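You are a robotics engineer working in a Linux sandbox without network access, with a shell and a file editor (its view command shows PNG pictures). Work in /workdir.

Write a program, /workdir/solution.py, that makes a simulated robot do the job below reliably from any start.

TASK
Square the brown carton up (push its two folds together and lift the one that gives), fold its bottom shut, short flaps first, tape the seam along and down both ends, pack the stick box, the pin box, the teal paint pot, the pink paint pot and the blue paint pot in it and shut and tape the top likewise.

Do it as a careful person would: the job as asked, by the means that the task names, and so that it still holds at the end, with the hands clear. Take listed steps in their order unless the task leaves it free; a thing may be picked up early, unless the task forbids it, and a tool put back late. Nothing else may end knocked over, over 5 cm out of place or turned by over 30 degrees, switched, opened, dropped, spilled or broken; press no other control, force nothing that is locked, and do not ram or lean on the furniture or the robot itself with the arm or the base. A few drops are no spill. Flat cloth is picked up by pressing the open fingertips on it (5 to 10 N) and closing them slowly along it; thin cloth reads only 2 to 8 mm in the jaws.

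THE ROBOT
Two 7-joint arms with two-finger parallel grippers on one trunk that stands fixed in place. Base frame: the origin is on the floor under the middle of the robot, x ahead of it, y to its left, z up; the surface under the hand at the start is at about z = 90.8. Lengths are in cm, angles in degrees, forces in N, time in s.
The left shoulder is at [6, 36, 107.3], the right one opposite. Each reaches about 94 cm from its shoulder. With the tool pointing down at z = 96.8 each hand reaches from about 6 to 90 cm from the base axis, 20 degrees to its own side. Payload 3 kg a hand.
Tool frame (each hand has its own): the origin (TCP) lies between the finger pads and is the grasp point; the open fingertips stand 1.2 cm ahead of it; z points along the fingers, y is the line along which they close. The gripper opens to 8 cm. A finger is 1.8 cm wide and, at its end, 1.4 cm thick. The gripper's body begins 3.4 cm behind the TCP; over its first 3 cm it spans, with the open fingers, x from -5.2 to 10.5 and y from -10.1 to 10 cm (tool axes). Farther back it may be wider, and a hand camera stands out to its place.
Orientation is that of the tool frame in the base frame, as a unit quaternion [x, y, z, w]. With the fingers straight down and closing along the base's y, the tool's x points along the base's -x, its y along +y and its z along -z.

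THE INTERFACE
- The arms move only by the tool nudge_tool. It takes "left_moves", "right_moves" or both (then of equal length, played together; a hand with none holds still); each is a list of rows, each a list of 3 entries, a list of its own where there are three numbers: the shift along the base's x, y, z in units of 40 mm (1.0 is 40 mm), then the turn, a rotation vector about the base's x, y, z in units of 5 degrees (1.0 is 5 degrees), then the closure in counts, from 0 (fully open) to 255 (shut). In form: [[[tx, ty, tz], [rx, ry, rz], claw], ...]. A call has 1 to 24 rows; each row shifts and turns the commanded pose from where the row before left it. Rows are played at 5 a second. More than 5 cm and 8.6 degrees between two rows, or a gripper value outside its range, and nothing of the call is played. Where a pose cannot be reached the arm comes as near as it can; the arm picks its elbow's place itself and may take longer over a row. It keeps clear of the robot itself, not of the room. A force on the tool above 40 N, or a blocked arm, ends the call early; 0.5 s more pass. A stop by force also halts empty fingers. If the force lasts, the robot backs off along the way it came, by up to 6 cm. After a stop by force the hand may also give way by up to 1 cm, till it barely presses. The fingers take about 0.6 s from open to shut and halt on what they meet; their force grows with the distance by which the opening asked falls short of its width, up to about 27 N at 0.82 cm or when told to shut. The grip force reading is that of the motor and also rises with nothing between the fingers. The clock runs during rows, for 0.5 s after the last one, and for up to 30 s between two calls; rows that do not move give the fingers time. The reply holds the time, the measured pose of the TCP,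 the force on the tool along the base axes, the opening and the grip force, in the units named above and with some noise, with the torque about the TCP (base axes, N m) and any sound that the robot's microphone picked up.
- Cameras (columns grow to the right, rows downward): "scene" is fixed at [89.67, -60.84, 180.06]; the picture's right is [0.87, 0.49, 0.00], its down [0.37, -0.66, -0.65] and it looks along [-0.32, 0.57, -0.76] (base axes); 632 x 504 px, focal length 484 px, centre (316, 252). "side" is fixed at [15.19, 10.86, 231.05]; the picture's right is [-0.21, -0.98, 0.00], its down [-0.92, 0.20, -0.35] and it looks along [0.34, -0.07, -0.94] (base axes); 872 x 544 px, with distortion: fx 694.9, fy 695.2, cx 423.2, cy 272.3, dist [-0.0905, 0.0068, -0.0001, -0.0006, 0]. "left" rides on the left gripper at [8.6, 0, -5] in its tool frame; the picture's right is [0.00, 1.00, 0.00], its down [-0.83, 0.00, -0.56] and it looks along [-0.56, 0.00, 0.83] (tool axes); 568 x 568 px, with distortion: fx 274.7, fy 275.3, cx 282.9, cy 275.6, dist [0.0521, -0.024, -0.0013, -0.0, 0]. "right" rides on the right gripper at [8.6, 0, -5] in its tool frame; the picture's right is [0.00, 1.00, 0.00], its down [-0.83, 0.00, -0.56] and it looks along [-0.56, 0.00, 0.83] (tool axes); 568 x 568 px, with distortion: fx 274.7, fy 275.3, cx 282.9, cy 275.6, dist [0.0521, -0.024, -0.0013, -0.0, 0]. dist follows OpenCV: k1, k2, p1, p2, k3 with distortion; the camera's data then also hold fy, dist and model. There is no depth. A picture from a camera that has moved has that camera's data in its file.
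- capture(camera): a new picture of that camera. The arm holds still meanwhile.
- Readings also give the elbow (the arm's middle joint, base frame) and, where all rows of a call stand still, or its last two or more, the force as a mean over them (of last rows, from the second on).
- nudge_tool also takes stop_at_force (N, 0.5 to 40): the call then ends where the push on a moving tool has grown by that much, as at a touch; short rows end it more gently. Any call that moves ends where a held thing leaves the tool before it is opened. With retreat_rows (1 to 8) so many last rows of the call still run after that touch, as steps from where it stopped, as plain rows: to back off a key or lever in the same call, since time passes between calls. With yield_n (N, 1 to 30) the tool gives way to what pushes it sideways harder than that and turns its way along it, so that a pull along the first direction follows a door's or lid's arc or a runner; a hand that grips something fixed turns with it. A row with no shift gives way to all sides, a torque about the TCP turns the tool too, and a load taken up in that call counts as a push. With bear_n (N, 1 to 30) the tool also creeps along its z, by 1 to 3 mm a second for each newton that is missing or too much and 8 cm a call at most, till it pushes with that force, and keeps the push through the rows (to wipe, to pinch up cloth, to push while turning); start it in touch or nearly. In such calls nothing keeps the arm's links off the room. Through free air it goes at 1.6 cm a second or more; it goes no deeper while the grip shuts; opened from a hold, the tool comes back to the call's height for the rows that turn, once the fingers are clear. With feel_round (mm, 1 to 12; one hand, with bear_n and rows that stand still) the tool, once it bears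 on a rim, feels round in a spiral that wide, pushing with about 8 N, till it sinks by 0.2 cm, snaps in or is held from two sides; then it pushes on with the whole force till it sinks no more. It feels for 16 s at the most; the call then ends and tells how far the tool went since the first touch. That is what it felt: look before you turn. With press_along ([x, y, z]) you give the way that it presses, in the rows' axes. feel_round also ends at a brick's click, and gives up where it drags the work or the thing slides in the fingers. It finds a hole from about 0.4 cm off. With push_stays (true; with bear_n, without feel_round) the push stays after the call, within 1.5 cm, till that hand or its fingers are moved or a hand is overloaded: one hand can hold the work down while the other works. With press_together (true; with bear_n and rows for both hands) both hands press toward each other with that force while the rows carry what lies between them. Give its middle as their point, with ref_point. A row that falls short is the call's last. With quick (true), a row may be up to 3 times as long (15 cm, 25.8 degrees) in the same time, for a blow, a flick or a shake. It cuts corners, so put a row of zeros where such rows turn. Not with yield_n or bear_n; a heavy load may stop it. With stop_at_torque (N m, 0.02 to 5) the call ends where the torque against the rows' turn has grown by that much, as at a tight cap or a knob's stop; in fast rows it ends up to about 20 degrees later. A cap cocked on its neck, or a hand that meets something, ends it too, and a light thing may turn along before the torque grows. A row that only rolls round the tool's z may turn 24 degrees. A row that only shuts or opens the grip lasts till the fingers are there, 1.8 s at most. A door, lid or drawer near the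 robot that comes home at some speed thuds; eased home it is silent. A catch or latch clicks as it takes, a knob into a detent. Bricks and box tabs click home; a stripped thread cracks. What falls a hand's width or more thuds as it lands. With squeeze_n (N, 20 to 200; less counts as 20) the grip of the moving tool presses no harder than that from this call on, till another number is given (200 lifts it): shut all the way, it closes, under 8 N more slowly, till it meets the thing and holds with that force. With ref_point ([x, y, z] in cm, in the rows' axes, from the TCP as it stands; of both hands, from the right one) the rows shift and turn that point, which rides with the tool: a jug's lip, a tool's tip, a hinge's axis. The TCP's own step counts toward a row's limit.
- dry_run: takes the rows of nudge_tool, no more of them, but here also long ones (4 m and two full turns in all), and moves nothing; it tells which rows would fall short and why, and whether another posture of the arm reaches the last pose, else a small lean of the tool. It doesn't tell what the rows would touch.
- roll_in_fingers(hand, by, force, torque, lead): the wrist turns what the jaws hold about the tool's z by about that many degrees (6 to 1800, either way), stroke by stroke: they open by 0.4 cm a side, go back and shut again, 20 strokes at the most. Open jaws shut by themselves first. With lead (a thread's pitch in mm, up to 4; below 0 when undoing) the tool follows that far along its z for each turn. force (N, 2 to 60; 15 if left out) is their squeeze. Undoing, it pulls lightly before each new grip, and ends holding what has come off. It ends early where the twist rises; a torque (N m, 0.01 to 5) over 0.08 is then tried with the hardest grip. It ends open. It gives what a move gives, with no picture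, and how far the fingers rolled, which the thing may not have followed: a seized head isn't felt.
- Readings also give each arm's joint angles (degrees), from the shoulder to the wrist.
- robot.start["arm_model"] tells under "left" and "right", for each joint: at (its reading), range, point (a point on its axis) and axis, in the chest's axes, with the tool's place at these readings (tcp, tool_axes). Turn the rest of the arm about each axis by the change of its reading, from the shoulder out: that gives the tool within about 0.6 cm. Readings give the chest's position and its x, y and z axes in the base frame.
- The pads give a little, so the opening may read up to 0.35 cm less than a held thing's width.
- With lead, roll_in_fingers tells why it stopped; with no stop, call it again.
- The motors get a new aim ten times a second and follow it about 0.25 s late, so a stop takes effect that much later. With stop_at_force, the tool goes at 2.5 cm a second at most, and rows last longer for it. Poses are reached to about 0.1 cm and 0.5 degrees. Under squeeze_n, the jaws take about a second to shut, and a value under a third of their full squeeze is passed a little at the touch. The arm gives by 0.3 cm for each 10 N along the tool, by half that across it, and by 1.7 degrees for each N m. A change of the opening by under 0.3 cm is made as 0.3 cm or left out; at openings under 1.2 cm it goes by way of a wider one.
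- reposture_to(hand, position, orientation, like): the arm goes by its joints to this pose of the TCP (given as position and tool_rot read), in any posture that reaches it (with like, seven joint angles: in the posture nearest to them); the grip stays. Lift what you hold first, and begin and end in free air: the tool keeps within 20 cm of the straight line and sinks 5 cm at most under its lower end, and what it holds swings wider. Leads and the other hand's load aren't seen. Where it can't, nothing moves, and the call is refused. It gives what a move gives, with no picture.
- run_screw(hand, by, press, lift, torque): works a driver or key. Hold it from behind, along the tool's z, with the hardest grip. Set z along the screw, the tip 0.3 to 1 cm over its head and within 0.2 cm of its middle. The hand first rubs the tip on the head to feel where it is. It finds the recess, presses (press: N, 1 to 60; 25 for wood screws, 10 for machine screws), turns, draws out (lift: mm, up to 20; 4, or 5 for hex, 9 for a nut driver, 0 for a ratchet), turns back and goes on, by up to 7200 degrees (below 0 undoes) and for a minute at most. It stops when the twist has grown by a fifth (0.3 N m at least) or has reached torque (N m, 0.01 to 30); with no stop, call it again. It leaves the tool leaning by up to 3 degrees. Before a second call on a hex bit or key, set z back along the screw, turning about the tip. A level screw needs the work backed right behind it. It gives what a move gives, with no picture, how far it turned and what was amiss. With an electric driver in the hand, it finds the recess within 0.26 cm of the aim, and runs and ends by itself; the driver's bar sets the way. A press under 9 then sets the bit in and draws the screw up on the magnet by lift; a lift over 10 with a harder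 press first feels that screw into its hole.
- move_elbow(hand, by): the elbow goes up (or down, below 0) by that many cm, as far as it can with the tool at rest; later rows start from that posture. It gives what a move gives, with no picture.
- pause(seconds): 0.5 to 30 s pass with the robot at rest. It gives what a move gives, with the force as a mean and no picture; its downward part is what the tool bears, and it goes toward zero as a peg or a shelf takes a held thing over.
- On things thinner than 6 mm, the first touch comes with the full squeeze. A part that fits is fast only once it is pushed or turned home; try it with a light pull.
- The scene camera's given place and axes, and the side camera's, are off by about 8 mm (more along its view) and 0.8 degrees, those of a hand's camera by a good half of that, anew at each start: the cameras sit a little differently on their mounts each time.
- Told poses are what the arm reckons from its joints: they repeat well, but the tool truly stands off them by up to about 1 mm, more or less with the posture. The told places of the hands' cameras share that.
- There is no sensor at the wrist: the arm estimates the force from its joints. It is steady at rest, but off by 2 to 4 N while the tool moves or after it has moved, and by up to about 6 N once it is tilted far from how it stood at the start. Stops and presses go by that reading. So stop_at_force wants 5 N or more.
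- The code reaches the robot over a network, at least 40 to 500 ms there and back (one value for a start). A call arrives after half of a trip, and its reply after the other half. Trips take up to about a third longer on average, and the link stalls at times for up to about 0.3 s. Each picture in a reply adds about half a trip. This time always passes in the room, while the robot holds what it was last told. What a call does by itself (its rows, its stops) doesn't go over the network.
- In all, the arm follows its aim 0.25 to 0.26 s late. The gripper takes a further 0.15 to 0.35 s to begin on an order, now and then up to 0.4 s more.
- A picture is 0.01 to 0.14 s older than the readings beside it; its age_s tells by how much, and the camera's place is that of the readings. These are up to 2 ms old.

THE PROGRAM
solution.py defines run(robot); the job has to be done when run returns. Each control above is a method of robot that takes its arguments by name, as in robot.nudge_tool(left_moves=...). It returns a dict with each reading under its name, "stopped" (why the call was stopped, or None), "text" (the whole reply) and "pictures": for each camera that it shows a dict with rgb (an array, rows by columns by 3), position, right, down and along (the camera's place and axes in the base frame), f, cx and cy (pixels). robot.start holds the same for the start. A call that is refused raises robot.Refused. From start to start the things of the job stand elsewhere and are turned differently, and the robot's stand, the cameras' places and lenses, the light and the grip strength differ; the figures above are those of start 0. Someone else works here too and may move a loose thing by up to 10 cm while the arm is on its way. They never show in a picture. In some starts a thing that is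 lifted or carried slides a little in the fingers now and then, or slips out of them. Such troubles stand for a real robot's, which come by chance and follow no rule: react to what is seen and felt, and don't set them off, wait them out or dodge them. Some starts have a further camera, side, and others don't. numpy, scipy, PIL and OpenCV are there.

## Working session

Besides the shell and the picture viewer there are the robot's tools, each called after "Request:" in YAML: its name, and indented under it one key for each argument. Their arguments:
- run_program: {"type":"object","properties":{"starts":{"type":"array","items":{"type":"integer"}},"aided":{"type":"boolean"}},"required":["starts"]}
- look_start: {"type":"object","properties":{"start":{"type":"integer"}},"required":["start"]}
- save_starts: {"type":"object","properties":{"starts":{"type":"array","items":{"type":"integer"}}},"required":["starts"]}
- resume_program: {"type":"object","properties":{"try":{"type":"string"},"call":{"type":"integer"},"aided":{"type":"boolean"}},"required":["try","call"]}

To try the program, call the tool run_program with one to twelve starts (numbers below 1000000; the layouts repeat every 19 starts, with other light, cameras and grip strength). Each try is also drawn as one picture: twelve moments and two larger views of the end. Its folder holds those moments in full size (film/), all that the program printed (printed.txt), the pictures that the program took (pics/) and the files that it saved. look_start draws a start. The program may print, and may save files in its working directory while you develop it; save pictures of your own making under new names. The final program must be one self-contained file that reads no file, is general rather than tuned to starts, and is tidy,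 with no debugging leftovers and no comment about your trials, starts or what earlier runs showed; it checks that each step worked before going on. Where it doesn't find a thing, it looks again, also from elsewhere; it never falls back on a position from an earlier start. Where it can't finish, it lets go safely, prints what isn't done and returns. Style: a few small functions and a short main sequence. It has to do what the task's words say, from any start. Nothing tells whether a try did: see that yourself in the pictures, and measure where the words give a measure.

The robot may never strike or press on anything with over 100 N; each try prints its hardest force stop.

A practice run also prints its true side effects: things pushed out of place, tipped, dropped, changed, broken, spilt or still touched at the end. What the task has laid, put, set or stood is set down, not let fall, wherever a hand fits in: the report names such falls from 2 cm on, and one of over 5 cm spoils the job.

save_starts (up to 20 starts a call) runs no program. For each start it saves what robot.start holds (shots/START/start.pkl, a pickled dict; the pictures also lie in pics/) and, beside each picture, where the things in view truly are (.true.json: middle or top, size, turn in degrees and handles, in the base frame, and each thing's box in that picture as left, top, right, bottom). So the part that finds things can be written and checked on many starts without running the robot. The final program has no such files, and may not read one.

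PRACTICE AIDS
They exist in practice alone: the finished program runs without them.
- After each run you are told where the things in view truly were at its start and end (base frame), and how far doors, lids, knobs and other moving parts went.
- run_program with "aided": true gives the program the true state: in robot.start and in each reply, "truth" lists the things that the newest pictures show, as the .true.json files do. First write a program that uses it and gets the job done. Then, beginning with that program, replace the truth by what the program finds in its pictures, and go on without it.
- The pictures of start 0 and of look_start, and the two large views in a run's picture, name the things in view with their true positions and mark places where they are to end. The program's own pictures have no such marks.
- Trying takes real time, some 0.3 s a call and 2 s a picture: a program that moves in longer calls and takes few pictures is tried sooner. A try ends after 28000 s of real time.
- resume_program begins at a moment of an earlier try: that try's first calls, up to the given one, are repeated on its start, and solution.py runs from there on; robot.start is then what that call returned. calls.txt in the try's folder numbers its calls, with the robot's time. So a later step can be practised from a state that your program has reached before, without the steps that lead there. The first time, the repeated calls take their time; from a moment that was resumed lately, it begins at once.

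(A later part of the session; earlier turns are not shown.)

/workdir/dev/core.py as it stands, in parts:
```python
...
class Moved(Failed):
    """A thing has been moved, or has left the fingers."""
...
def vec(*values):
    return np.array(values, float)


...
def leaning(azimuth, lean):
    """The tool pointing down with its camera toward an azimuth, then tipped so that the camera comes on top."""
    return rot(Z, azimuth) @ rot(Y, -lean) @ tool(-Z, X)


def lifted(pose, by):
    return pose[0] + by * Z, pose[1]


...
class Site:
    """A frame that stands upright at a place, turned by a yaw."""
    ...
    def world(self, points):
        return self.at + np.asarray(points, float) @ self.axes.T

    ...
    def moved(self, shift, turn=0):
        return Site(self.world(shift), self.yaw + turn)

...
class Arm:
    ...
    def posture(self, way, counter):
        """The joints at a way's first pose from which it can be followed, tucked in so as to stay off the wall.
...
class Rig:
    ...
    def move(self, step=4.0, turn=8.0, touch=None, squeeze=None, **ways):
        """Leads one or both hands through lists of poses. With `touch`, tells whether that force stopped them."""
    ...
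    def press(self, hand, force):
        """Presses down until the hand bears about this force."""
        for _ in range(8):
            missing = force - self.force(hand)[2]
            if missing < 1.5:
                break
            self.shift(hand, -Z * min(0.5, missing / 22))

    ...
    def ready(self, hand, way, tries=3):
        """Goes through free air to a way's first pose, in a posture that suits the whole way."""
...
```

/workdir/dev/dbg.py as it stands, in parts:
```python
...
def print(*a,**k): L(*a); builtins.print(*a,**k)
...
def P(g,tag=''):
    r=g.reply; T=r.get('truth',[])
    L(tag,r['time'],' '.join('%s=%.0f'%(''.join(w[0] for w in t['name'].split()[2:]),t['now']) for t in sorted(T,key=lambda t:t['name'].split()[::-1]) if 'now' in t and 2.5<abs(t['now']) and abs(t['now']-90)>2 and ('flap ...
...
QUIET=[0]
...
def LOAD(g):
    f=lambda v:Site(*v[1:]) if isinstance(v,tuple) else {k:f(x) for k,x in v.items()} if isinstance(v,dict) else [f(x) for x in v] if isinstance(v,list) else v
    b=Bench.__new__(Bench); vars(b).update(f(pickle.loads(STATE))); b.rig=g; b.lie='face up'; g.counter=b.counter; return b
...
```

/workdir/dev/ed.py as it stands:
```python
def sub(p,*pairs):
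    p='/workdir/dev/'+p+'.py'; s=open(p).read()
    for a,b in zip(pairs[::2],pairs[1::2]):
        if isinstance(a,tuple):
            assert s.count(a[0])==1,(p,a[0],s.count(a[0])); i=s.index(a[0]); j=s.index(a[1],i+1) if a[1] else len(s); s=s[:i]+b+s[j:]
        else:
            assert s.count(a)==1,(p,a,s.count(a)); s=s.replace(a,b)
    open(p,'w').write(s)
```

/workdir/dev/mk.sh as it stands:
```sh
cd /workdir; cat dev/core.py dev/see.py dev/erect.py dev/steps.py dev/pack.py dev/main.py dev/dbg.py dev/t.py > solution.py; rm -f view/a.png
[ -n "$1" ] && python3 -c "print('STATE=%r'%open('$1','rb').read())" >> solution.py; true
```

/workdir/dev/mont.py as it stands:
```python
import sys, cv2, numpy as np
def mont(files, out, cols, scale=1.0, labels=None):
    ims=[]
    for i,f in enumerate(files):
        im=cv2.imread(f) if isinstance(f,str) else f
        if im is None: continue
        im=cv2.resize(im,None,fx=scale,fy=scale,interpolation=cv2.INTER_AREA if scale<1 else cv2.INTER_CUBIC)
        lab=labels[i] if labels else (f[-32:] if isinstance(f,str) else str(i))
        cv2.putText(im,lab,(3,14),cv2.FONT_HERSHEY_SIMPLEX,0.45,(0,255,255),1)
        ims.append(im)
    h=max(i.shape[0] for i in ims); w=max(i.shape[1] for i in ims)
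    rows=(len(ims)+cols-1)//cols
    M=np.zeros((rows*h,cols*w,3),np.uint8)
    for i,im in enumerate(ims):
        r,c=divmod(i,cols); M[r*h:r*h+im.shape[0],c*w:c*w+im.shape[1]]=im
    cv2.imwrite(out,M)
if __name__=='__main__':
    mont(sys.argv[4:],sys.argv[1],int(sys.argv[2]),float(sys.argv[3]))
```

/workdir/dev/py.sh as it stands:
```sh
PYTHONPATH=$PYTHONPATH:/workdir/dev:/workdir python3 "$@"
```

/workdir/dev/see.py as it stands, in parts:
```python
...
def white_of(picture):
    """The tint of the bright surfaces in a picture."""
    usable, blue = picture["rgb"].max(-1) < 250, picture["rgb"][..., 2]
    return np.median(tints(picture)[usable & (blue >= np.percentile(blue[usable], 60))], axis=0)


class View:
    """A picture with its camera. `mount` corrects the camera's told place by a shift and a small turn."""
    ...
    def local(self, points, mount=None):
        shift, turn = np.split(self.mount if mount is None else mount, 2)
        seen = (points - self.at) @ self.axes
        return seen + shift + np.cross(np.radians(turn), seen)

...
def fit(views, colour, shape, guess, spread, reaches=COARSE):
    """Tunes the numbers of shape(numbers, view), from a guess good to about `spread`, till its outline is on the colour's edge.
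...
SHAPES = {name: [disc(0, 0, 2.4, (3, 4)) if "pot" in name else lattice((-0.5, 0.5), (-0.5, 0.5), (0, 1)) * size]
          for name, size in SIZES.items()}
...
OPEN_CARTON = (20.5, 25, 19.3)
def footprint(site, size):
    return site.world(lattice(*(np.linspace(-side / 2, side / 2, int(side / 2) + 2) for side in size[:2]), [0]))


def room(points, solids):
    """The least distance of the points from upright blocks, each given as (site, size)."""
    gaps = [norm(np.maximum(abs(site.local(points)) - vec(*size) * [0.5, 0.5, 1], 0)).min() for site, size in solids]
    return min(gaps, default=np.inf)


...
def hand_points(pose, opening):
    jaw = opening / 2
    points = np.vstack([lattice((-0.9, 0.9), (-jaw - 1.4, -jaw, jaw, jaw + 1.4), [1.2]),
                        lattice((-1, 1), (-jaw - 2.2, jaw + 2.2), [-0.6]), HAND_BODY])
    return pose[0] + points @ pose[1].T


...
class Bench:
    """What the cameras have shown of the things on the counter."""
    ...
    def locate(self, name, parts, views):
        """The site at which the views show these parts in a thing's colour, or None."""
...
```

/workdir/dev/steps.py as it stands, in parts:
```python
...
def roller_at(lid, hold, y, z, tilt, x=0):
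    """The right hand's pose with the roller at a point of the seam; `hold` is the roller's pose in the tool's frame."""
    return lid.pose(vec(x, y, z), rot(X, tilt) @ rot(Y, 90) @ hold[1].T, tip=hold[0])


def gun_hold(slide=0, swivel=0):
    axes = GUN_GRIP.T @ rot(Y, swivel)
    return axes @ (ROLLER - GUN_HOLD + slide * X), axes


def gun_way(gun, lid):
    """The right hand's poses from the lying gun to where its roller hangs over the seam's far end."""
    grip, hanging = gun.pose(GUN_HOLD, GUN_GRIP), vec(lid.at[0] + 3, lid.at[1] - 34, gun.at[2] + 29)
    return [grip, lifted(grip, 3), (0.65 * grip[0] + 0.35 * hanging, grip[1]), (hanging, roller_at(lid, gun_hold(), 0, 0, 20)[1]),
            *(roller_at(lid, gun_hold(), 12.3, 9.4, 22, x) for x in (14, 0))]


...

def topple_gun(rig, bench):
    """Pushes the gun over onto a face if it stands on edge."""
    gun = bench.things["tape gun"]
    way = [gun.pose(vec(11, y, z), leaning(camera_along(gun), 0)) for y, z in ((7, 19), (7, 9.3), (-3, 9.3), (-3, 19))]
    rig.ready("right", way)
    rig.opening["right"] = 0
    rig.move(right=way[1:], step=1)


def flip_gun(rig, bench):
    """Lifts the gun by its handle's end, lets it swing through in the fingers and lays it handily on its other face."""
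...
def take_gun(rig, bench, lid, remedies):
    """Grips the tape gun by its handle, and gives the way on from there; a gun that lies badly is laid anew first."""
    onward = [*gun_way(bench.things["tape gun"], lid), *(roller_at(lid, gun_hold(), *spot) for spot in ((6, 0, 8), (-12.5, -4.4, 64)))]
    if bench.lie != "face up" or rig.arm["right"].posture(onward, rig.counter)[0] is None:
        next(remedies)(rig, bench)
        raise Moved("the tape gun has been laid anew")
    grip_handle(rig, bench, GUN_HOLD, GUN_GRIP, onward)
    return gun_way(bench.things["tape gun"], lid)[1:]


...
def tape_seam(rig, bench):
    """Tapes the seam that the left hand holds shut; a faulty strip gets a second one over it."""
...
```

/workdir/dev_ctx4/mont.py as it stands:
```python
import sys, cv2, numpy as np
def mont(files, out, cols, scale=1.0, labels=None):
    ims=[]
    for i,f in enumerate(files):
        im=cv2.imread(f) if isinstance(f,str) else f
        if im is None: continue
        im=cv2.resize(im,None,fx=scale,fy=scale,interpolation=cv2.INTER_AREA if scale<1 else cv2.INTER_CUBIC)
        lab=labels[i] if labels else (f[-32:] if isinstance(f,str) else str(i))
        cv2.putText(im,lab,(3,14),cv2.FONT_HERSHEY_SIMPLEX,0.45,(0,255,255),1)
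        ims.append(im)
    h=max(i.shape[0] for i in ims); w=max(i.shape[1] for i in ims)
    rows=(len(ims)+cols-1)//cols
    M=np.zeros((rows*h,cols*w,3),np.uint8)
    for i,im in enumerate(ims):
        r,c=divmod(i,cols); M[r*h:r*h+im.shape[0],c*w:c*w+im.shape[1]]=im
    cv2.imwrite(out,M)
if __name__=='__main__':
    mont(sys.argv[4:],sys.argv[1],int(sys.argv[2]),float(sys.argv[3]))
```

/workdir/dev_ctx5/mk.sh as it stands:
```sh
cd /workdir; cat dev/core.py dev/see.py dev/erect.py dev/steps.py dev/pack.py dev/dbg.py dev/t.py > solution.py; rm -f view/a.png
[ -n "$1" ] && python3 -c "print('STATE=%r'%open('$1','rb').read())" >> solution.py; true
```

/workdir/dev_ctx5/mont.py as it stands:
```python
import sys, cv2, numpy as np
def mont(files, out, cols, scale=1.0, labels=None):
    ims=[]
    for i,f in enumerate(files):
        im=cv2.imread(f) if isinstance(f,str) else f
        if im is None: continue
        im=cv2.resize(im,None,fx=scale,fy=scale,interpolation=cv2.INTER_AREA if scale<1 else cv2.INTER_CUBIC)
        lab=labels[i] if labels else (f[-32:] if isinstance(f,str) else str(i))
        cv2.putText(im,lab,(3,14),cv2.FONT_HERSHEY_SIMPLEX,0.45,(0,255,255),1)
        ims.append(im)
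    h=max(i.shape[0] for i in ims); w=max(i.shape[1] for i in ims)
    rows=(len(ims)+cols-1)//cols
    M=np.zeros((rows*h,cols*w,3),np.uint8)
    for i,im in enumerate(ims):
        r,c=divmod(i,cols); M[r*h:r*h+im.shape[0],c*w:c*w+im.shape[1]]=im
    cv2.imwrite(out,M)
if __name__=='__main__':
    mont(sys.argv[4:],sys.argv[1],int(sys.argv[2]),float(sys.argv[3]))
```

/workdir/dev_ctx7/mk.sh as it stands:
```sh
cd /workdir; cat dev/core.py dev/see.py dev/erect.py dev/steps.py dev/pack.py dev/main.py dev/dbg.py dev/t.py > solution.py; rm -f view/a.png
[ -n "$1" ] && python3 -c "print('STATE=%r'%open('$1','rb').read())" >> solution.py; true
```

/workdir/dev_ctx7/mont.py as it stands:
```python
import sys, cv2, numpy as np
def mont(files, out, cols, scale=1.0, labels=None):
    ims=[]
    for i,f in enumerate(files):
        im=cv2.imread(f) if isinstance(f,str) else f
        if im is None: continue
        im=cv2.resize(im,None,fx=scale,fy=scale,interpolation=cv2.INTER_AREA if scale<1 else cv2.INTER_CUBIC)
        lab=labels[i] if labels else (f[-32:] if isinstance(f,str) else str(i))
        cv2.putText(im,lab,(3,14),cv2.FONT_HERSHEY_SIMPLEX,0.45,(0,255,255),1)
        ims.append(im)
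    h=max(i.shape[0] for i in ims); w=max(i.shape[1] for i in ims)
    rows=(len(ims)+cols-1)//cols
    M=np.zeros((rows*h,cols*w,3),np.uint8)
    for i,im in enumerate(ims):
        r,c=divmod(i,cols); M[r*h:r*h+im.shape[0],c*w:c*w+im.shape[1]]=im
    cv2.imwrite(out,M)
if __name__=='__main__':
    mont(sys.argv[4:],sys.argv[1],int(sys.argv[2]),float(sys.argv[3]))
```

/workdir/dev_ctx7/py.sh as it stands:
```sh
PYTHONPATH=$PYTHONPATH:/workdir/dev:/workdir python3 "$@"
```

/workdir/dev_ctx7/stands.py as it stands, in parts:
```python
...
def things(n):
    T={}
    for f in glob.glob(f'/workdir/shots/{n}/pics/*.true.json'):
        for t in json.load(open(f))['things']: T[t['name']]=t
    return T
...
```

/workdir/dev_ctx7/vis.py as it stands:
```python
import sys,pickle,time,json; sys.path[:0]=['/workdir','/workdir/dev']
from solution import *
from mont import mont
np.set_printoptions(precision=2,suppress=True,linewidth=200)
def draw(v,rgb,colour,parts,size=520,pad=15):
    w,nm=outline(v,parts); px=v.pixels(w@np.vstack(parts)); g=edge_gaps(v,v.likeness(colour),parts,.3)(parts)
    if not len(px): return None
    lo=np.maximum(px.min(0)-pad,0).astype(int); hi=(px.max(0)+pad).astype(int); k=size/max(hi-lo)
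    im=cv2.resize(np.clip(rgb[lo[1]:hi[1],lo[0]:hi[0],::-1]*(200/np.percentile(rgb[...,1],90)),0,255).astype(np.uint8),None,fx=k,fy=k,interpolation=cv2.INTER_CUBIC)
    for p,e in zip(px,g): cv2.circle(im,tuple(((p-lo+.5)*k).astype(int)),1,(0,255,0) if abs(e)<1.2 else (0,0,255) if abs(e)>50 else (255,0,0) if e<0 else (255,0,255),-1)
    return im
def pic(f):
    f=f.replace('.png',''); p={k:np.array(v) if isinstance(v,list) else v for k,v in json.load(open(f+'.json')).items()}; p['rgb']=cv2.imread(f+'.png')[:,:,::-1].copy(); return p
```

```bash
cd /workdir && a=runs/083_start133/pics; d=runs/083_start142/pics; python3 dev/mont.py view/a.png 3 0.75 $a/215_right.png $a/230_right.png $a/229_left.png $d/938_right.png $d/944_right.png $d/946_right.png
```

```text
(no output)
```

View /workdir/view/a.png

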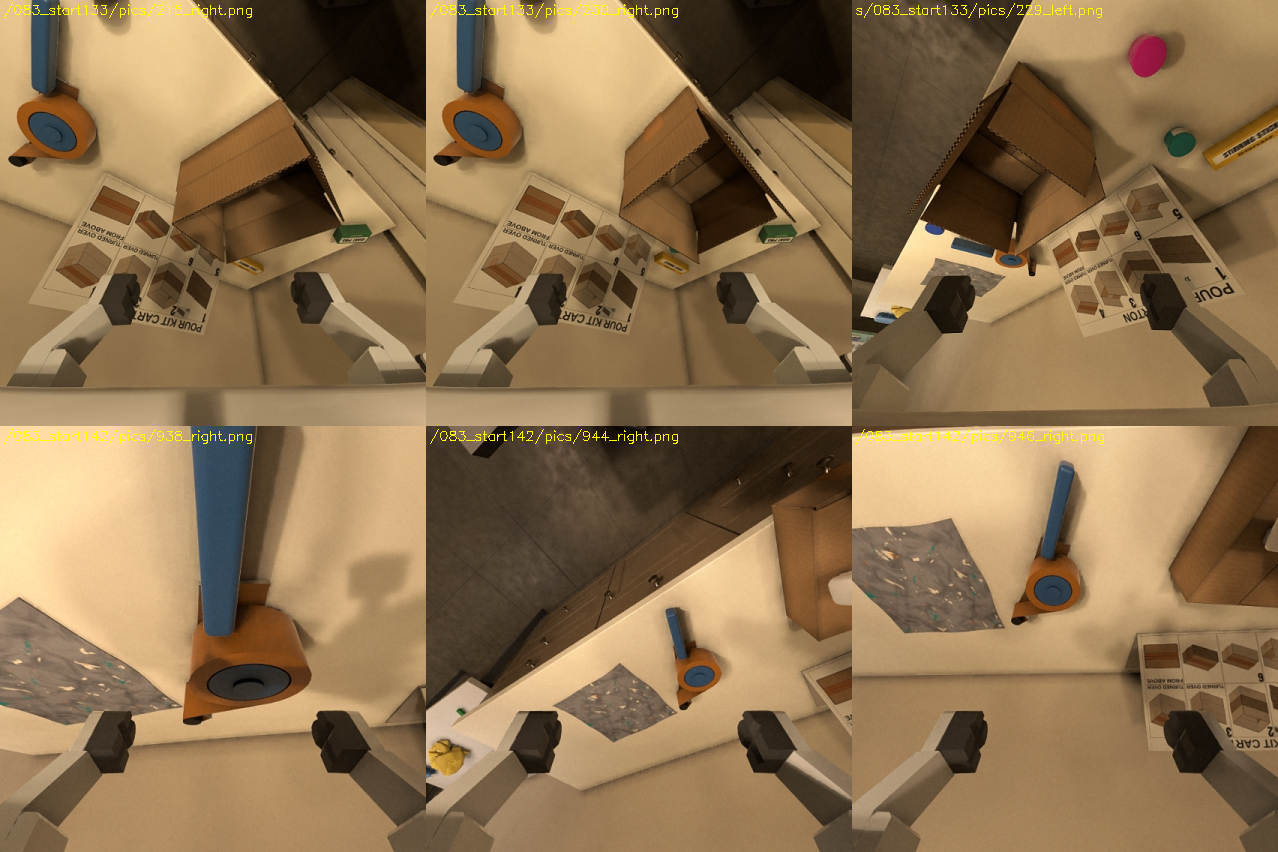

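```bash
cd /workdir && cat > /tmp/e.py <<'E'
from ed import sub
sub('steps',"(vec(0, 6, 4.5), vec(0, -4, 8)), grips)]","(8 * Z if flare else vec(0, 6, 4.5), vec(0, -4, 8)), grips)]")
sub('see','"""Looks at a thing again just before it is touched."""','"""Looks at a thing again just before it is touched. If this close view misses it twice, the look round between counts."""',
'''        if not now:
            raise Moved(f"the {name} isn't where it was")
        self.things[name] = now
''','''        self.missed = not (now or self.missed)
        if self.missed:
            raise Moved(f"the {name} isn't where it was")
        self.things[name] = now = now or before
''',
"self.sought, self.white, self.mount = None, {},","self.sought, self.missed = None, False\n        self.white, self.mount = {},")
sub('dbg',"b.lie='face up';","b.lie='face up'; b.missed=False;")
E
sh dev/py.sh /tmp/e.py; sh dev/mk.sh
cat > /tmp/m.py <<'E'
from vis import *
d='runs/083_start142/pics/'; import glob
w=white_of(pic(sorted(glob.glob(d+'*right.png'))[1])); v=View('right',pic(d+'938_right.png'),w,np.zeros(6)); v2=View('right',pic(d+'946_right.png'),w,np.zeros(6))
b=Bench.__new__(Bench); b.top=91.3; b.things={}; b.mount={'left':np.zeros(6)}; QUIET[0]=1
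s=b.locate('tape gun',SHAPES['tape gun'],[v2])
for parts in (SHAPES['tape gun'],SHAPES['tape gun'][:1]):
    print(fit([v],'tape gun',lambda n,v:[v.local(Site([*n[:2],b.top],n[2]).world(p)) for p in parts],vec(*s.at[:2],s.yaw),vec(8,8,40)))
E
sh dev/py.sh /tmp/m.py
```

```text
(array([ 68.31, -28.04, -14.55]), np.float64(0.4748603351955307))
(array([ 68.06, -28.5 , -13.47]), np.float64(0.4962962962962963))
```

Request:
run_program:
  starts: [123,142,25,64]
  aided: true

```text
start 123: the program ran to its end; ended at 1738 s after 900 calls; force stops 0; side effects: kit carton back top is still touched; picture: runs/084_start123/film.png
truly, at the start (base frame, cm): brown carton middle [68.6, 16.9, 91.8], turned -72.0 degrees; stick box middle [93.8, 49.9, 93.0], turned -157.0 degrees; brown carton inside top [64.4, 15.5, 100.5], turned -72.0 degrees; pin box middle [78.2, 38.4, 93.4], turned 43.0 degrees; teal paint pot middle [69.1, 37.0, 93.6], turned 84.0 degrees; pink paint pot middle [63.0, 60.1, 93.6], turned -152.0 degrees; blue paint pot middle [61.3, -14.3, 93.6], turned 128.0 degrees; brown carton back bottom flap middle [64.8, -2.2, 92.8], turned to 0.0 degrees (shut 90.0, open 0.0); brown carton back wall middle [73.7, 0.7, 92.8], turned to 178.0 degrees (shut 90.0, open 0.0); brown carton front bottom flap middle [59.7, 14.0, 91.8], turned to 0.0 degrees (shut 90.0, open 0.0); brown carton left bottom flap middle [59.0, 17.5, 92.5], turned to 0.0 degrees (shut 90.0, open 0.0); brown carton left wall middle [67.6, 20.2, 92.5], turned to 2.0 degrees (shut 90.0, open 0.0); brown carton back top flap middle [82.7, 3.5, 92.8], turned to 0.0 degrees (shut 90.0, open 0.0); brown carton right top flap middle [83.4, 0.0, 92.1], turned to -0.0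 degrees (shut 90.0, open 0.0); brown carton left top flap middle [76.1, 22.9, 92.5], turned to 0.0 degrees (shut 90.0, open 0.0); blue tape gun middle [84.0, -22.0, 94.5], turned 13.0 degrees
truly, at the end (base frame, cm): brown carton middle [67.1, -4.3, 96.9], turned 174.0 degrees; stick box middle [67.9, 4.6, 93.4], turned 84.0 degrees; brown carton inside top [68.0, 4.4, 92.4], turned 174.0 degrees; pin box middle [59.3, 8.7, 94.2], turned -96.0 degrees; teal paint pot middle [76.4, 0.3, 94.4], turned 172.0 degrees; pink paint pot middle [58.8, 2.0, 94.4], turned -70.0 degrees; blue paint pot middle [77.3, 6.5, 94.4], turned 23.0 degrees; brown carton back top flap middle [67.9, 8.8, 102.0], turned to 89.0 degrees (shut 90.0, open 0.0); brown carton back wall middle [68.4, 13.1, 96.9], turned to 91.7 degrees (shut 90.0, open 0.0); brown carton right top flap middle [59.9, 5.3, 101.6], turned to 89.7 degrees (shut 90.0, open 0.0); brown carton front top flap middle [67.6, 0.0, 102.0], turned to 88.9 degrees (shut 90.0, open 0.0); brown carton left top flap middle [75.6, 3.5, 101.6], turned to 89.7 degrees (shut 90.0, open 0.0); brown carton back bottom flap middle [67.9, 8.7, 91.8], turned to 89.9 degrees (shut 90.0, open 0.0); brown carton right wall middle [55.6, 5.6, 96.9], turned to 88.3 degrees (shut 90.0, open 0.0); brown carton left bottom flap middle [75.6, 3.5, 92.2], turned to 89.7 degrees (shut 90.0, open 0.0); brown carton front bottom flap middle [67.6, 0.0, 91.8], turned to 89.9 degrees (shut 90.0, open 0.0)
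truly, parts that move: brown carton back bottom flap turns from 90 (shut) to 0 (open) degrees: 0 at the start, 0 to 90.3 on the way, 89.9 at the end; brown carton back wall turns from 90 (shut) to 0 (open) degrees: 178 at the start, 85.7 to 178 on the way, 91.7 at the end; brown carton front bottom flap turns from 90 (shut) to 0 (open) degrees: 0 at the start, 0 to 90.3 on the way, 89.9 at the end; brown carton left bottom flap turns from 90 (shut) to 0 (open) degrees: 0 at the start, 0 to 130 on the way, 89.7 at the end; brown carton left wall turns from 90 (shut) to 0 (open) degrees: 2 at the start, 2 to 94.3 on the way, 88.4 at the end; brown carton back top flap turns from 90 (shut) to 0 (open) degrees: 0 at the start, -6.7 to 90.3 on the way, 89 at the end; brown carton right top flap turns from 90 (shut) to 0 (open) degrees: -0 at the start, -0 to 128.5 on the way, 89.7 at the end; brown carton left top flap turns from 90 (shut) to 0 (open) degrees: 0 at the start, 0 to 131.3 on the way, 89.7 at the end
Looking again: the pin box isn't in the fingers.
Looking again: stopped in row 6 (left hand): the held thing left the tool; the commanded pose is now the measured one.
Looking again: stopped in row 5 (right hand): the held thing left the tool; the commanded pose is now the measured one.
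Looking again: the fingers met something above the tape gun.
Looking again: the fingers met something above the tape gun.
Looking again: the fingers met something above the tape gun.
Looking again: the fingers met something above the tape gun.
Looking again: the fingers met something above the tape gun.
Looking again: the fingers met something above the tape gun.
Looking again: the fingers met something above the tape gun.
Looking again: the fingers met something above the tape gun.
Looking again: the fingers met something above the tape gun.
Looking again: the fingers met something above the tape gun.
Looking again: the fingers met something above the tape gun.
Looking again: the fingers met something above the tape gun.
Looking again: the fingers met something above the tape gun.
Looking again: the fingers met something above the tape gun.
Looking again: the fingers met something above the tape gun.
Looking again: the fingers met something above the tape gun.
Looking again: the fingers met something above the tape gun.
Looking again: the fingers met something above the tape gun.
Looking again: the fingers met something above the tape gun.
Looking again: the fingers met something above the tape gun.
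Looking again: the fingers met something above the tape gun.
Looking again: the fingers met something above the tape gun.
Looking again: the fingers met something above the tape gun.
FAILED 1737.0 too many attempts [('tape_seam', 1087), ('use_gun', 1067), ('keep_at', 659)]

start 142: the program ran to its end; ended at 1101 s after 503 calls; force stops 0; side effects: none; picture: runs/084_start142/film.png
truly, at the start (base frame, cm): brown carton middle [68.6, 16.9, 91.5], turned -72.0 degrees; stick box middle [93.8, 49.9, 92.8], turned -157.0 degrees; brown carton inside top [64.4, 15.5, 100.2], turned -72.0 degrees; pin box middle [78.2, 38.4, 93.2], turned 43.0 degrees; teal paint pot middle [69.1, 37.0, 93.4], turned 84.0 degrees; pink paint pot middle [63.0, 60.1, 93.4], turned -152.0 degrees; blue paint pot middle [61.3, -14.3, 93.4], turned 128.0 degrees; brown carton back bottom flap middle [64.8, -2.2, 92.5], turned to 0.0 degrees (shut 90.0, open 0.0); brown carton right bottom flap middle [66.2, -5.4, 91.8], turned to -0.0 degrees (shut 90.0, open 0.0); brown carton back wall middle [73.7, 0.7, 92.5], turned to 178.0 degrees (shut 90.0, open 0.0); brown carton right wall middle [74.8, -2.7, 91.8], turned to 2.0 degrees (shut 90.0, open 0.0); brown carton front bottom flap middle [59.7, 14.0, 91.5], turned to 0.0 degrees (shut 90.0, open 0.0); brown carton left bottom flap middle [59.0, 17.5, 92.2], turned to 0.0 degrees (shut 90.0, open 0.0); brown carton left wall middle [67.6, 20.2, 92.2], turned to 2.0 degrees (shut 90.0, open 0.0); brown carton back top flap middle [82.7, 3.5, 92.5], turned to 0.0 degrees (shut 90.0, open 0.0); brown carton right top flap middle [83.4, 0.0, 91.8], turned to -0.0 degrees (shut 90.0, open 0.0)
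truly, at the end (base frame, cm): brown carton middle [67.3, -4.4, 96.6], turned 175.0 degrees; stick box middle [67.8, 4.6, 93.1], turned 85.0 degrees; brown carton inside top [68.0, 4.2, 92.1], turned 175.0 degrees; pin box middle [59.3, 8.8, 93.9], turned 84.0 degrees; teal paint pot middle [76.5, 0.2, 94.1], turned 165.0 degrees; pink paint pot middle [58.4, 1.6, 94.1], turned -71.0 degrees; blue paint pot middle [76.9, 6.8, 94.1], turned 24.0 degrees; brown carton front top flap middle [67.7, -0.1, 101.6], turned to 90.2 degrees (shut 90.0, open 0.0); brown carton back top flap middle [67.9, 8.6, 101.6], turned to 90.2 degrees (shut 90.0, open 0.0); brown carton right top flap middle [60.0, 5.0, 101.3], turned to 90.0 degrees (shut 90.0, open 0.0); brown carton back wall middle [68.3, 12.9, 96.6], turned to 91.7 degrees (shut 90.0, open 0.0); brown carton left top flap middle [75.6, 3.5, 101.3], turned to 90.0 degrees (shut 90.0, open 0.0); brown carton right wall middle [55.7, 5.2, 96.6], turned to 88.3 degrees (shut 90.0, open 0.0); brown carton front bottom flap middle [67.7, -0.1, 91.5], turned to 90.0 degrees (shut 90.0, open 0.0); brown carton back bottom flap middle [67.9, 8.6, 91.5], turned to 90.0 degrees (shut 90.0, open 0.0); brown carton left wall middle [80.0, 3.3, 96.6], turned to 88.3 degrees (shut 90.0, open 0.0)
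truly, parts that move: brown carton back bottom flap turns from 90 (shut) to 0 (open) degrees: 0 at the start, -0.4 to 90.3 on the way, 90 at the end; brown carton right bottom flap turns from 90 (shut) to 0 (open) degrees: -0 at the start, -0.3 to 132.2 on the way, 89.7 at the end; brown carton back wall turns from 90 (shut) to 0 (open) degrees: 178 at the start, 86 to 178 on the way, 91.7 at the end; brown carton right wall turns from 90 (shut) to 0 (open) degrees: 2 at the start, 2 to 94 on the way, 88.3 at the end; brown carton front bottom flap turns from 90 (shut) to 0 (open) degrees: 0 at the start, 0 to 90.3 on the way, 90 at the end; brown carton left bottom flap turns from 90 (shut) to 0 (open) degrees: 0 at the start, -0.3 to 125 on the way, 89.7 at the end; brown carton left wall turns from 90 (shut) to 0 (open) degrees: 2 at the start, 2 to 94 on the way, 88.3 at the end; brown carton back top flap turns from 90 (shut) to 0 (open) degrees: 0 at the start, -6.8 to 90.3 on the way, 90.2 at the end
Looking again: stopped in row 6 (left hand): the held thing left the tool; the commanded pose is now the measured one.
done

start 25: the program ran to its end; ended at 1060 s after 463 calls; force stops 0; side effects: none; picture: runs/084_start25/film.png
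truly, at the start (base frame, cm): brown carton middle [67.1, 10.9, 91.2], turned -90.0 degrees; stick box middle [82.3, 36.2, 92.4], turned 1.0 degrees; brown carton inside top [62.6, 10.9, 99.8], turned -90.0 degrees; pin box middle [64.7, 48.5, 92.8], turned -5.0 degrees; teal paint pot middle [86.7, 28.2, 93.0], turned -58.0 degrees; pink paint pot middle [85.9, 15.1, 93.0], turned -87.0 degrees; blue paint pot middle [50.5, -34.2, 93.0], turned 129.0 degrees; brown carton back bottom flap middle [57.7, -6.1, 92.1], turned to 0.0 degrees (shut 90.0, open 0.0); brown carton right bottom flap middle [58.1, -9.6, 91.5], turned to -0.0 degrees (shut 90.0, open 0.0); brown carton back wall middle [67.1, -6.1, 92.1], turned to 178.0 degrees (shut 90.0, open 0.0); brown carton left bottom flap middle [58.1, 14.4, 91.8], turned to 0.0 degrees (shut 90.0, open 0.0); brown carton right wall middle [67.1, -9.6, 91.5], turned to 2.0 degrees (shut 90.0, open 0.0); brown carton front bottom flap middle [57.7, 10.9, 91.2], turned to 0.0 degrees (shut 90.0, open 0.0); brown carton left wall middle [67.1, 14.4, 91.8], turned to 2.0 degrees (shut 90.0, open 0.0); brown carton right top flap middle [76.1, -9.6, 91.5], turned to -0.0 degrees (shut 90.0, open 0.0); brown carton back top flap middle [76.5, -6.1, 92.1], turned to 0.0 degrees (shut 90.0, open 0.0)
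truly, at the end (base frame, cm): brown carton middle [64.8, -10.2, 96.2], turned 170.0 degrees; stick box middle [65.9, -1.9, 92.7], turned -101.0 degrees; brown carton inside top [66.3, -1.7, 91.8], turned 170.0 degrees; pin box middle [56.8, -3.4, 93.5], turned 80.0 degrees; teal paint pot middle [57.7, 3.5, 93.7], turned 16.0 degrees; pink paint pot middle [74.3, -6.1, 93.7], turned 149.0 degrees; blue paint pot middle [75.7, 0.4, 93.7], turned 34.0 degrees; brown carton front top flap middle [65.5, -6.0, 101.3], turned to 90.2 degrees (shut 90.0, open 0.0); brown carton back top flap middle [66.6, 2.7, 101.3], turned to 90.3 degrees (shut 90.0, open 0.0); brown carton right top flap middle [58.3, -0.2, 100.9], turned to 90.0 degrees (shut 90.0, open 0.0); brown carton back wall middle [67.3, 6.9, 96.2], turned to 91.6 degrees (shut 90.0, open 0.0); brown carton left top flap middle [73.8, -3.1, 100.9], turned to 90.0 degrees (shut 90.0, open 0.0); brown carton right wall middle [54.0, 0.4, 96.2], turned to 88.4 degrees (shut 90.0, open 0.0); brown carton front bottom flap middle [65.5, -6.0, 91.2], turned to 90.0 degrees (shut 90.0, open 0.0); brown carton back bottom flap middle [66.6, 2.7, 91.2], turned to 90.0 degrees (shut 90.0, open 0.0); blue tape gun middle [73.5, -33.2, 93.9], turned 5.0 degrees
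truly, parts that move: brown carton back bottom flap turns from 90 (shut) to 0 (open) degrees: 0 at the start, -0.1 to 90.3 on the way, 90 at the end; brown carton right bottom flap turns from 90 (shut) to 0 (open) degrees: -0 at the start, -0.5 to 128.3 on the way, 89.7 at the end; brown carton back wall turns from 90 (shut) to 0 (open) degrees: 178 at the start, 86 to 178 on the way, 91.6 at the end; brown carton left bottom flap turns from 90 (shut) to 0 (open) degrees: 0 at the start, -0.6 to 128.7 on the way, 89.7 at the end; brown carton right wall turns from 90 (shut) to 0 (open) degrees: 2 at the start, 2 to 94 on the way, 88.4 at the end; brown carton front bottom flap turns from 90 (shut) to 0 (open) degrees: 0 at the start, -0.2 to 90.3 on the way, 90 at the end; brown carton left wall turns from 90 (shut) to 0 (open) degrees: 2 at the start, 2 to 94 on the way, 88.4 at the end; brown carton right top flap turns from 90 (shut) to 0 (open) degrees: -0 at the start, -0 to 130.5 on the way, 90 at the end
done

start 64: the program ran to its end; ended at 1109 s after 470 calls; force stops 0; side effects: none; picture: runs/084_start64/film.png
truly, at the start (base frame, cm): brown carton middle [68.6, 9.0, 91.2], turned -87.0 degrees; stick box middle [93.0, 38.4, 92.4], turned -19.0 degrees; brown carton inside top [64.2, 8.8, 99.9], turned -87.0 degrees; pin box middle [69.4, 39.2, 92.8], turned -92.0 degrees; teal paint pot middle [71.1, 25.9, 93.0], turned -82.0 degrees; pink paint pot middle [63.4, 24.7, 93.0], turned 90.0 degrees; blue paint pot middle [55.9, -31.0, 93.0], turned -29.0 degrees; brown carton back bottom flap middle [60.0, -8.4, 92.2], turned to 0.0 degrees (shut 90.0, open 0.0); brown carton right bottom flap middle [60.6, -11.9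, 91.5], turned to -0.0 degrees (shut 90.0, open 0.0); brown carton back wall middle [69.4, -8.0, 92.2], turned to 178.0 degrees (shut 90.0, open 0.0); brown carton right wall middle [69.6, -11.5, 91.5], turned to 2.0 degrees (shut 90.0, open 0.0); brown carton front bottom flap middle [59.3, 8.5, 91.2], turned to 0.0 degrees (shut 90.0, open 0.0); brown carton left bottom flap middle [59.5, 12.1, 91.9], turned to 0.0 degrees (shut 90.0, open 0.0); brown carton back top flap middle [78.8, -7.6, 92.2], turned to 0.0 degrees (shut 90.0, open 0.0); brown carton right top flap middle [78.5, -11.1, 91.5], turned to -0.0 degrees (shut 90.0, open 0.0); brown carton left wall middle [68.5, 12.5, 91.9], turned to 2.0 degrees (shut 90.0, open 0.0)
truly, at the end (base frame, cm): brown carton middle [65.0, -10.8, 96.3], turned 171.0 degrees; stick box middle [66.1, -1.9, 92.8], turned -99.0 degrees; brown carton inside top [66.3, -2.2, 91.8], turned 171.0 degrees; pin box middle [56.5, -4.3, 93.6], turned -99.0 degrees; teal paint pot middle [74.5, -6.9, 93.8], turned -1.0 degrees; blue paint pot middle [75.9, -0.2, 93.8], turned -127.0 degrees; brown carton back top flap middle [66.6, 2.2, 101.3], turned to 90.3 degrees (shut 90.0, open 0.0); brown carton front top flap middle [65.7, -6.5, 101.3], turned to 90.2 degrees (shut 90.0, open 0.0); brown carton right top flap middle [58.4, -0.9, 101.0], turned to 90.0 degrees (shut 90.0, open 0.0); brown carton back wall middle [67.3, 6.4, 96.3], turned to 91.5 degrees (shut 90.0, open 0.0); brown carton left top flap middle [73.9, -3.5, 101.0], turned to 90.0 degrees (shut 90.0, open 0.0); brown carton right wall middle [54.1, -0.3, 96.3], turned to 88.5 degrees (shut 90.0, open 0.0); brown carton back bottom flap middle [66.6, 2.2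, 91.2], turned to 90.0 degrees (shut 90.0, open 0.0); brown carton front bottom flap middle [65.7, -6.5, 91.2], turned to 90.0 degrees (shut 90.0, open 0.0); brown carton left wall middle [78.2, -4.0, 96.3], turned to 88.5 degrees (shut 90.0, open 0.0); blue tape gun middle [77.1, -33.0, 93.9], turned 10.0 degrees
truly, parts that move: brown carton back bottom flap turns from 90 (shut) to 0 (open) degrees: 0 at the start, -0.2 to 90.3 on the way, 90 at the end; brown carton right bottom flap turns from 90 (shut) to 0 (open) degrees: -0 at the start, -0.5 to 130.2 on the way, 89.7 at the end; brown carton back wall turns from 90 (shut) to 0 (open) degrees: 178 at the start, 85.6 to 178 on the way, 91.5 at the end; brown carton right wall turns from 90 (shut) to 0 (open) degrees: 2 at the start, 2 to 94.4 on the way, 88.5 at the end; brown carton front bottom flap turns from 90 (shut) to 0 (open) degrees: 0 at the start, -0.4 to 90.3 on the way, 90 at the end; brown carton left bottom flap turns from 90 (shut) to 0 (open) degrees: 0 at the start, -0.6 to 127.7 on the way, 89.7 at the end; brown carton back top flap turns from 90 (shut) to 0 (open) degrees: 0 at the start, -6.9 to 90.3 on the way, 90.3 at the end; brown carton right top flap turns from 90 (shut) to 0 (open) degrees: -0 at the start, -1.8 to 127.8 on the way, 90 at the end
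done
```

```bash
cd /workdir; d=runs/084_start123; grep -n "fold_shut1" -A 14 $d/log.txt | cut -c1-150; tail -8 $d/log.txt | cut -c1-150; f=($(ls $d/pics/*right.png | tail -4)); python3 dev/mont.py view/a.png 3 0.8 ${f[0]} ${f[1]} ${f[2]}; tail -22 $d/calls.txt | tr '\n' ';'
```

```text
175:== fold_shut1 1019.6
176-  see tape gun [ 74.8 -25.6  10.8] 0.69 err [-0.12  0.14]
177-roller [ 2.62 -5.28] 0.00 1043.6  (67.3, -4.6, 96.9, 176.0, 90) [-3.9, 2.5, 17.1] [-1.4, -0.9, -2.8] 7.91 2.19  l[-0.01, -0.2, 1.1]
178-      gun [0.23 0.02 2.93] tool [-4.9  1.7  1.5] [79.4, 3.2, 126.2] 90 [-1.4 -0.9 -2.8]
179-roller [ 0.4  -0.53] 1.00 1045.1  (67.3, -4.6, 96.9, 176.0, 90) [-3.6, 2.6, 17.1] [-3.6, -0.1, -2.5] 7.91 2.19  l[-0.01, -0.2, 1.1]
180-      gun [ 0.2  -0.01  2.94] tool [-4.9  1.7  1.5] [81.0, 3.0, 123.0] 90 [-3.6 -0.1 -2.5]
181-roller [ 0.3 -0.3] 0.76 1046.5  (67.3, -4.6, 96.9, 176.0, 90) [-3.9, 2.5, 17.5] [-2.0, -0.5, -1.7] 7.91 2.19  l[-0.01, -0.2, 1.1]
182-      gun [ 0.21 -0.1   2.89] tool [-4.9  1.6  1.5] [82.4, 3.0, 120.2] 90 [-2.  -0.5 -1.7]
183-(15.5, -4.3, 13) 1049.6  (67.3, -4.6, 96.9, 176.0, 90) [-3.8, 2.5, 17.0] [-1.8, -2.0, -0.7] 7.91 2.19  l[-0.01, -0.2, 1.1]
184-       0 36.3
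185-      handle [ 0.26 -0.03  2.88] pry 0.0 swivel -0.4 90 -3.0
186-(11.5, -0.8, 22) 1059.4  (67.3, -4.6, 96.9, 176.0, 90) [-4.5, 2.8, 17.5] [4.3, -0.9, -2.0] 7.91 2.3 rip l[-0.01, -0.2, 1.1]
187-       3 35.8
188-      handle [ 0.26 -0.3   2.95] pry 3.9 swivel -0.6 90 -4.0
189-(10.9, 1.6, 22) 1063.0  (67.3, -4.6, 96.9, 176.0, 90) [-3.8, 2.6, 17.1] [-2.3, -0.8, -2.3] 7.91 2.19  l[-0.01, -0.2, 1.1]
  see tape gun [ 62.2 -10.6 -69.6] 0.75 err [0.07 0.19]
Looking again: the fingers met something above the tape gun.
  see tape gun [ 62.2 -10.9 -69.4] 0.92 err [ 0.08 -0.08]
  see standing [67.8  4.3 84.6 90.7 86.4 87.4] 0.81 true [68.   4.3] 264.0 88.3
FAILED 1737.0 too many attempts [('tape_seam', 1087), ('use_gun', 1067), ('keep_at', 659)]
 1737.0  (67.1, -4.3, 96.9, 174.0, 90) [-2.3, -0.9, 0.7] [-0.8, 1.0, 0.4] 7.99 7.99 
 l p [67.33, 11.2, 103.55] aim [ 67.32  11.15 103.57] T [0.08, -0.21, 0.05] q [5, 21, 4, 103, 64, 67, 61]
 r p [60.71, -13.96, 129.63] aim [ 60.74 -14.   129.63] T [-0.24, -0.04, -0.14] q [18, 0, 1, 88, 5, 80, -24]
879 1708.5 s capture;880 1709.3 s nudge_tool;881 1710.8 s reposture_to;882 1710.9 s capture;883 1711.0 s capture;884 1715.0 s reposture_to;885 1717.0 s nudge_tool;886 1717.0 s capture;887 1720.0 s nudge_tool;888 1722.0 s nudge_tool;889 1723.3 s nudge_tool;890 1725.9 s nudge_tool;891 1729.6 s reposture_to;892 1732.5 s nudge_tool;893 1732.6 s capture;894 1734.6 s nudge_tool;895 1734.7 s capture;896 1735.5 s nudge_tool;897 1737.0 s reposture_to;898 1737.1 s capture;899 1737.2 s capture;900 1737.5 s capture;
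```

View /workdir/view/a.png

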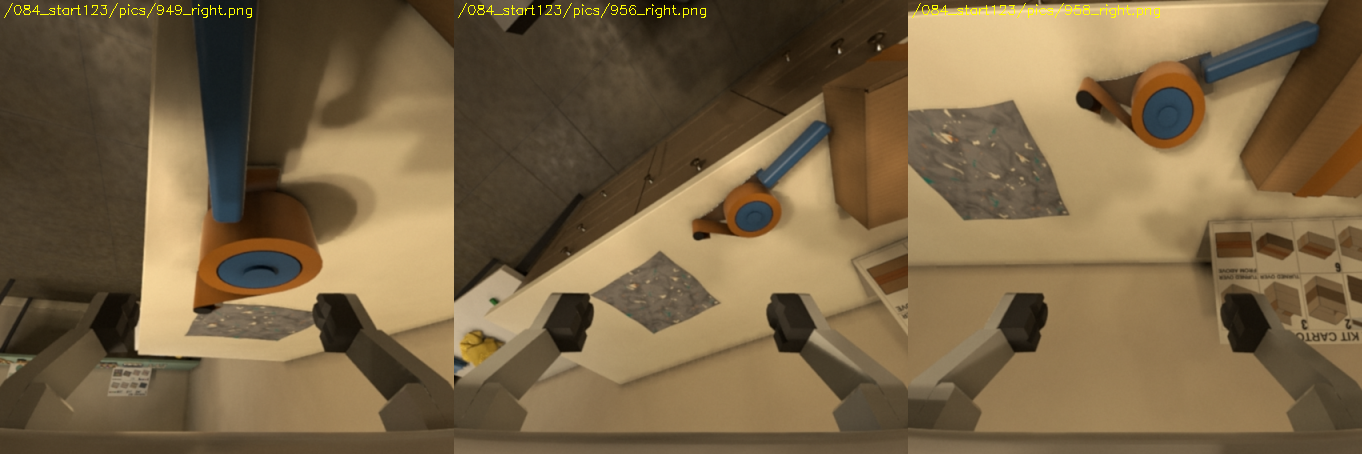

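```bash
cd /workdir && cat > /tmp/e.py <<'E'
from ed import sub
sub('steps',"def topple_gun(",'''def drag_gun(rig, bench):
    """Draws the gun away from the carton with the shut fingertips on its roll."""
    roll = bench.things["tape gun"].world([13, 0, 6])
    pose, shift = (roll, leaning(0, 30) if roll[0] > 78 else leaning(-90, -15)), vec(np.clip(70 - roll[0], -2, 3), -9, 0)
    rig.ready("right", [lifted(pose, 20), pose, (roll + shift, pose[1])])
    rig.opening["right"] = 0
    rig.move(right=[lifted(pose, 8)], step=2)
    rig.move(right=[lifted(pose, -1)], step=0.3, touch=8)
    rig.press("right", 13)
    P(rig,'on gun')
    rig.shift("right", shift, step=0.6)
    P(rig,'dragged')


def topple_gun(''',
('    onward = [*gun_way(bench.things["tape gun"], lid), *(roller','        raise Moved("the tape gun has been laid anew")'),
'''    gun = bench.things["tape gun"]
    onward = gun_way(gun, lid) + [roller_at(lid, gun_hold(), *spot) for spot in ((6, 0, 8), (-12.5, -4.4, 64))]
    handy = bench.lie == "face up" and rig.arm["right"].posture(onward, rig.counter)[0] is not None
    needed = hand_points(onward[0], 6) if handy else footprint(gun.moved([3, 2, 0]), (36, 30))
    free = room(needed, [(bench.foot, OPEN_CARTON)]) > 0
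    if not (free and handy):
        (next(remedies) if free else drag_gun)(rig, bench)
''')
E
sh dev/py.sh /tmp/e.py
cat > dev/t.py <<'E'
def main(g):
    b=LOAD(g); globals()['lay_tape']=lambda *a:True
    tape_seam(g,b); print('done')
E
sh dev/mk.sh runs/084_start123/fold_shut1.pkl; grep -B7 "row 5 (right" runs/084_start123/log.txt | cut -c1-110; awk '$2>1108 && $2<1150' runs/084_start123/calls.txt | tr '\n' ';'
```

```text
      handle [ 0.28 -0.11  3.01] pry 0.4 swivel -1.3 90 -5.0
(-12.45, -4.4, np.float64(60.0)) 1111.3  (67.3, -4.6, 96.9, 176.0, 90) [-0.9, -0.9, 16.2] [-9.2, 0.3, -2.1] 7.
       3 36.5
      handle [0.2  0.13 2.9 ] pry -2.2 swivel -0.8 90 -4.0
(-24, 3, 20, 10) 1114.7  (67.3, -4.6, 96.9, 176.0, 90) [-1.3, -0.4, 15.5] [-2.2, -0.1, -2.2] 7.99 2.21 snap l[
       0 35.9
      handle [ 0.26 -0.    2.96] pry -0.6 swivel -1.3 90 -4.0
Looking again: stopped in row 5 (right hand): the held thing left the tool; the commanded pose is now the meas
515 1110.0 s nudge_tool;516 1111.3 s nudge_tool;517 1114.7 s nudge_tool;518 1120.2 s nudge_tool;519 1122.2 s nudge_tool;520 1124.1 s nudge_tool;521 1125.5 s nudge_tool;522 1126.8 s nudge_tool;523 1128.9 s reposture_to;524 1131.8 s nudge_tool;525 1131.9 s capture;526 1133.9 s nudge_tool;527 1133.9 s capture;528 1134.8 s nudge_tool;529 1136.5 s reposture_to;530 1136.5 s capture;531 1136.7 s capture;532 1140.7 s reposture_to;533 1142.6 s nudge_tool;534 1142.7 s capture;535 1145.6 s nudge_tool;536 1147.5 s nudge_tool;537 1148.9 s nudge_tool;
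```

Request:
resume_program:
  try: "084_start123"
  call: 531
  aided: true

```text
start 123: the program ran to its end; ended at 1315 s after 109 calls; force stops 0; side effects: none; picture: runs/085_start123/film.png
truly, at the start (base frame, cm): brown carton middle [68.6, 16.9, 91.8], turned -72.0 degrees; stick box middle [93.8, 49.9, 93.0], turned -157.0 degrees; brown carton inside top [64.4, 15.5, 100.5], turned -72.0 degrees; pin box middle [78.2, 38.4, 93.4], turned 43.0 degrees; teal paint pot middle [69.1, 37.0, 93.6], turned 84.0 degrees; pink paint pot middle [63.0, 60.1, 93.6], turned -152.0 degrees; blue paint pot middle [61.3, -14.3, 93.6], turned 128.0 degrees; brown carton back bottom flap middle [64.8, -2.2, 92.8], turned to 0.0 degrees (shut 90.0, open 0.0); brown carton back wall middle [73.7, 0.7, 92.8], turned to 178.0 degrees (shut 90.0, open 0.0); brown carton front bottom flap middle [59.7, 14.0, 91.8], turned to 0.0 degrees (shut 90.0, open 0.0); brown carton left bottom flap middle [59.0, 17.5, 92.5], turned to 0.0 degrees (shut 90.0, open 0.0); brown carton left wall middle [67.6, 20.2, 92.5], turned to 2.0 degrees (shut 90.0, open 0.0); brown carton back top flap middle [82.7, 3.5, 92.8], turned to 0.0 degrees (shut 90.0, open 0.0); brown carton right top flap middle [83.4, 0.0, 92.1], turned to -0.0 degrees (shut 90.0, open 0.0); brown carton left top flap middle [76.1, 22.9, 92.5], turned to 0.0 degrees (shut 90.0, open 0.0); blue tape gun middle [84.0, -22.0, 94.5], turned 13.0 degrees
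truly, at the end (base frame, cm): brown carton middle [67.3, -4.6, 96.9], turned 176.0 degrees; stick box middle [67.9, 4.3, 93.4], turned 85.0 degrees; brown carton inside top [68.0, 4.1, 92.4], turned 176.0 degrees; pin box middle [59.2, 8.2, 94.2], turned -94.0 degrees; teal paint pot middle [76.5, 0.2, 94.4], turned 173.0 degrees; pink paint pot middle [58.9, 1.5, 94.4], turned -69.0 degrees; blue paint pot middle [77.2, 6.4, 94.4], turned 24.0 degrees; brown carton front top flap middle [67.6, -0.3, 101.9], turned to 89.9 degrees (shut 90.0, open 0.0); brown carton back top flap middle [67.8, 8.5, 101.9], turned to 90.2 degrees (shut 90.0, open 0.0); brown carton right top flap middle [59.9, 4.8, 101.5], turned to 90.0 degrees (shut 90.0, open 0.0); brown carton back wall middle [68.2, 12.8, 96.9], turned to 91.6 degrees (shut 90.0, open 0.0); brown carton left top flap middle [75.6, 3.4, 101.5], turned to 90.0 degrees (shut 90.0, open 0.0); brown carton right wall middle [55.6, 5.0, 96.9], turned to 88.4 degrees (shut 90.0, open 0.0); blue tape gun middle [71.2, -27.4, 94.5], turned -71.0 degrees; brown carton front bottom flap middle [67.6, -0.3, 91.8], turned to 90.0 degrees (shut 90.0, open 0.0); brown carton back bottom flap middle [67.8, 8.5, 91.8], turned to 90.0 degrees (shut 90.0, open 0.0)
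truly, parts that move: brown carton back bottom flap turns from 90 (shut) to 0 (open) degrees: 0 at the start, 0 to 90.3 on the way, 90 at the end; brown carton back wall turns from 90 (shut) to 0 (open) degrees: 178 at the start, 85.7 to 178 on the way, 91.6 at the end; brown carton front bottom flap turns from 90 (shut) to 0 (open) degrees: 0 at the start, 0 to 90.3 on the way, 90 at the end; brown carton left bottom flap turns from 90 (shut) to 0 (open) degrees: 0 at the start, 0 to 130 on the way, 89.7 at the end; brown carton left wall turns from 90 (shut) to 0 (open) degrees: 2 at the start, 2 to 94.3 on the way, 88.4 at the end; brown carton back top flap turns from 90 (shut) to 0 (open) degrees: 0 at the start, -6.7 to 90.3 on the way, 90.2 at the end; brown carton right top flap turns from 90 (shut) to 0 (open) degrees: -0 at the start, -0 to 128.5 on the way, 90 at the end; brown carton left top flap turns from 90 (shut) to 0 (open) degrees: 0 at the start, 0 to 131.3 on the way, 90 at the end
Looking again: the tape gun isn't where it was.
Looking again: the tape gun has been laid anew.
Looking again: the tape gun has been moved.
Looking again: the tape gun has been moved.
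Looking again: the tape gun has been moved.
done
```

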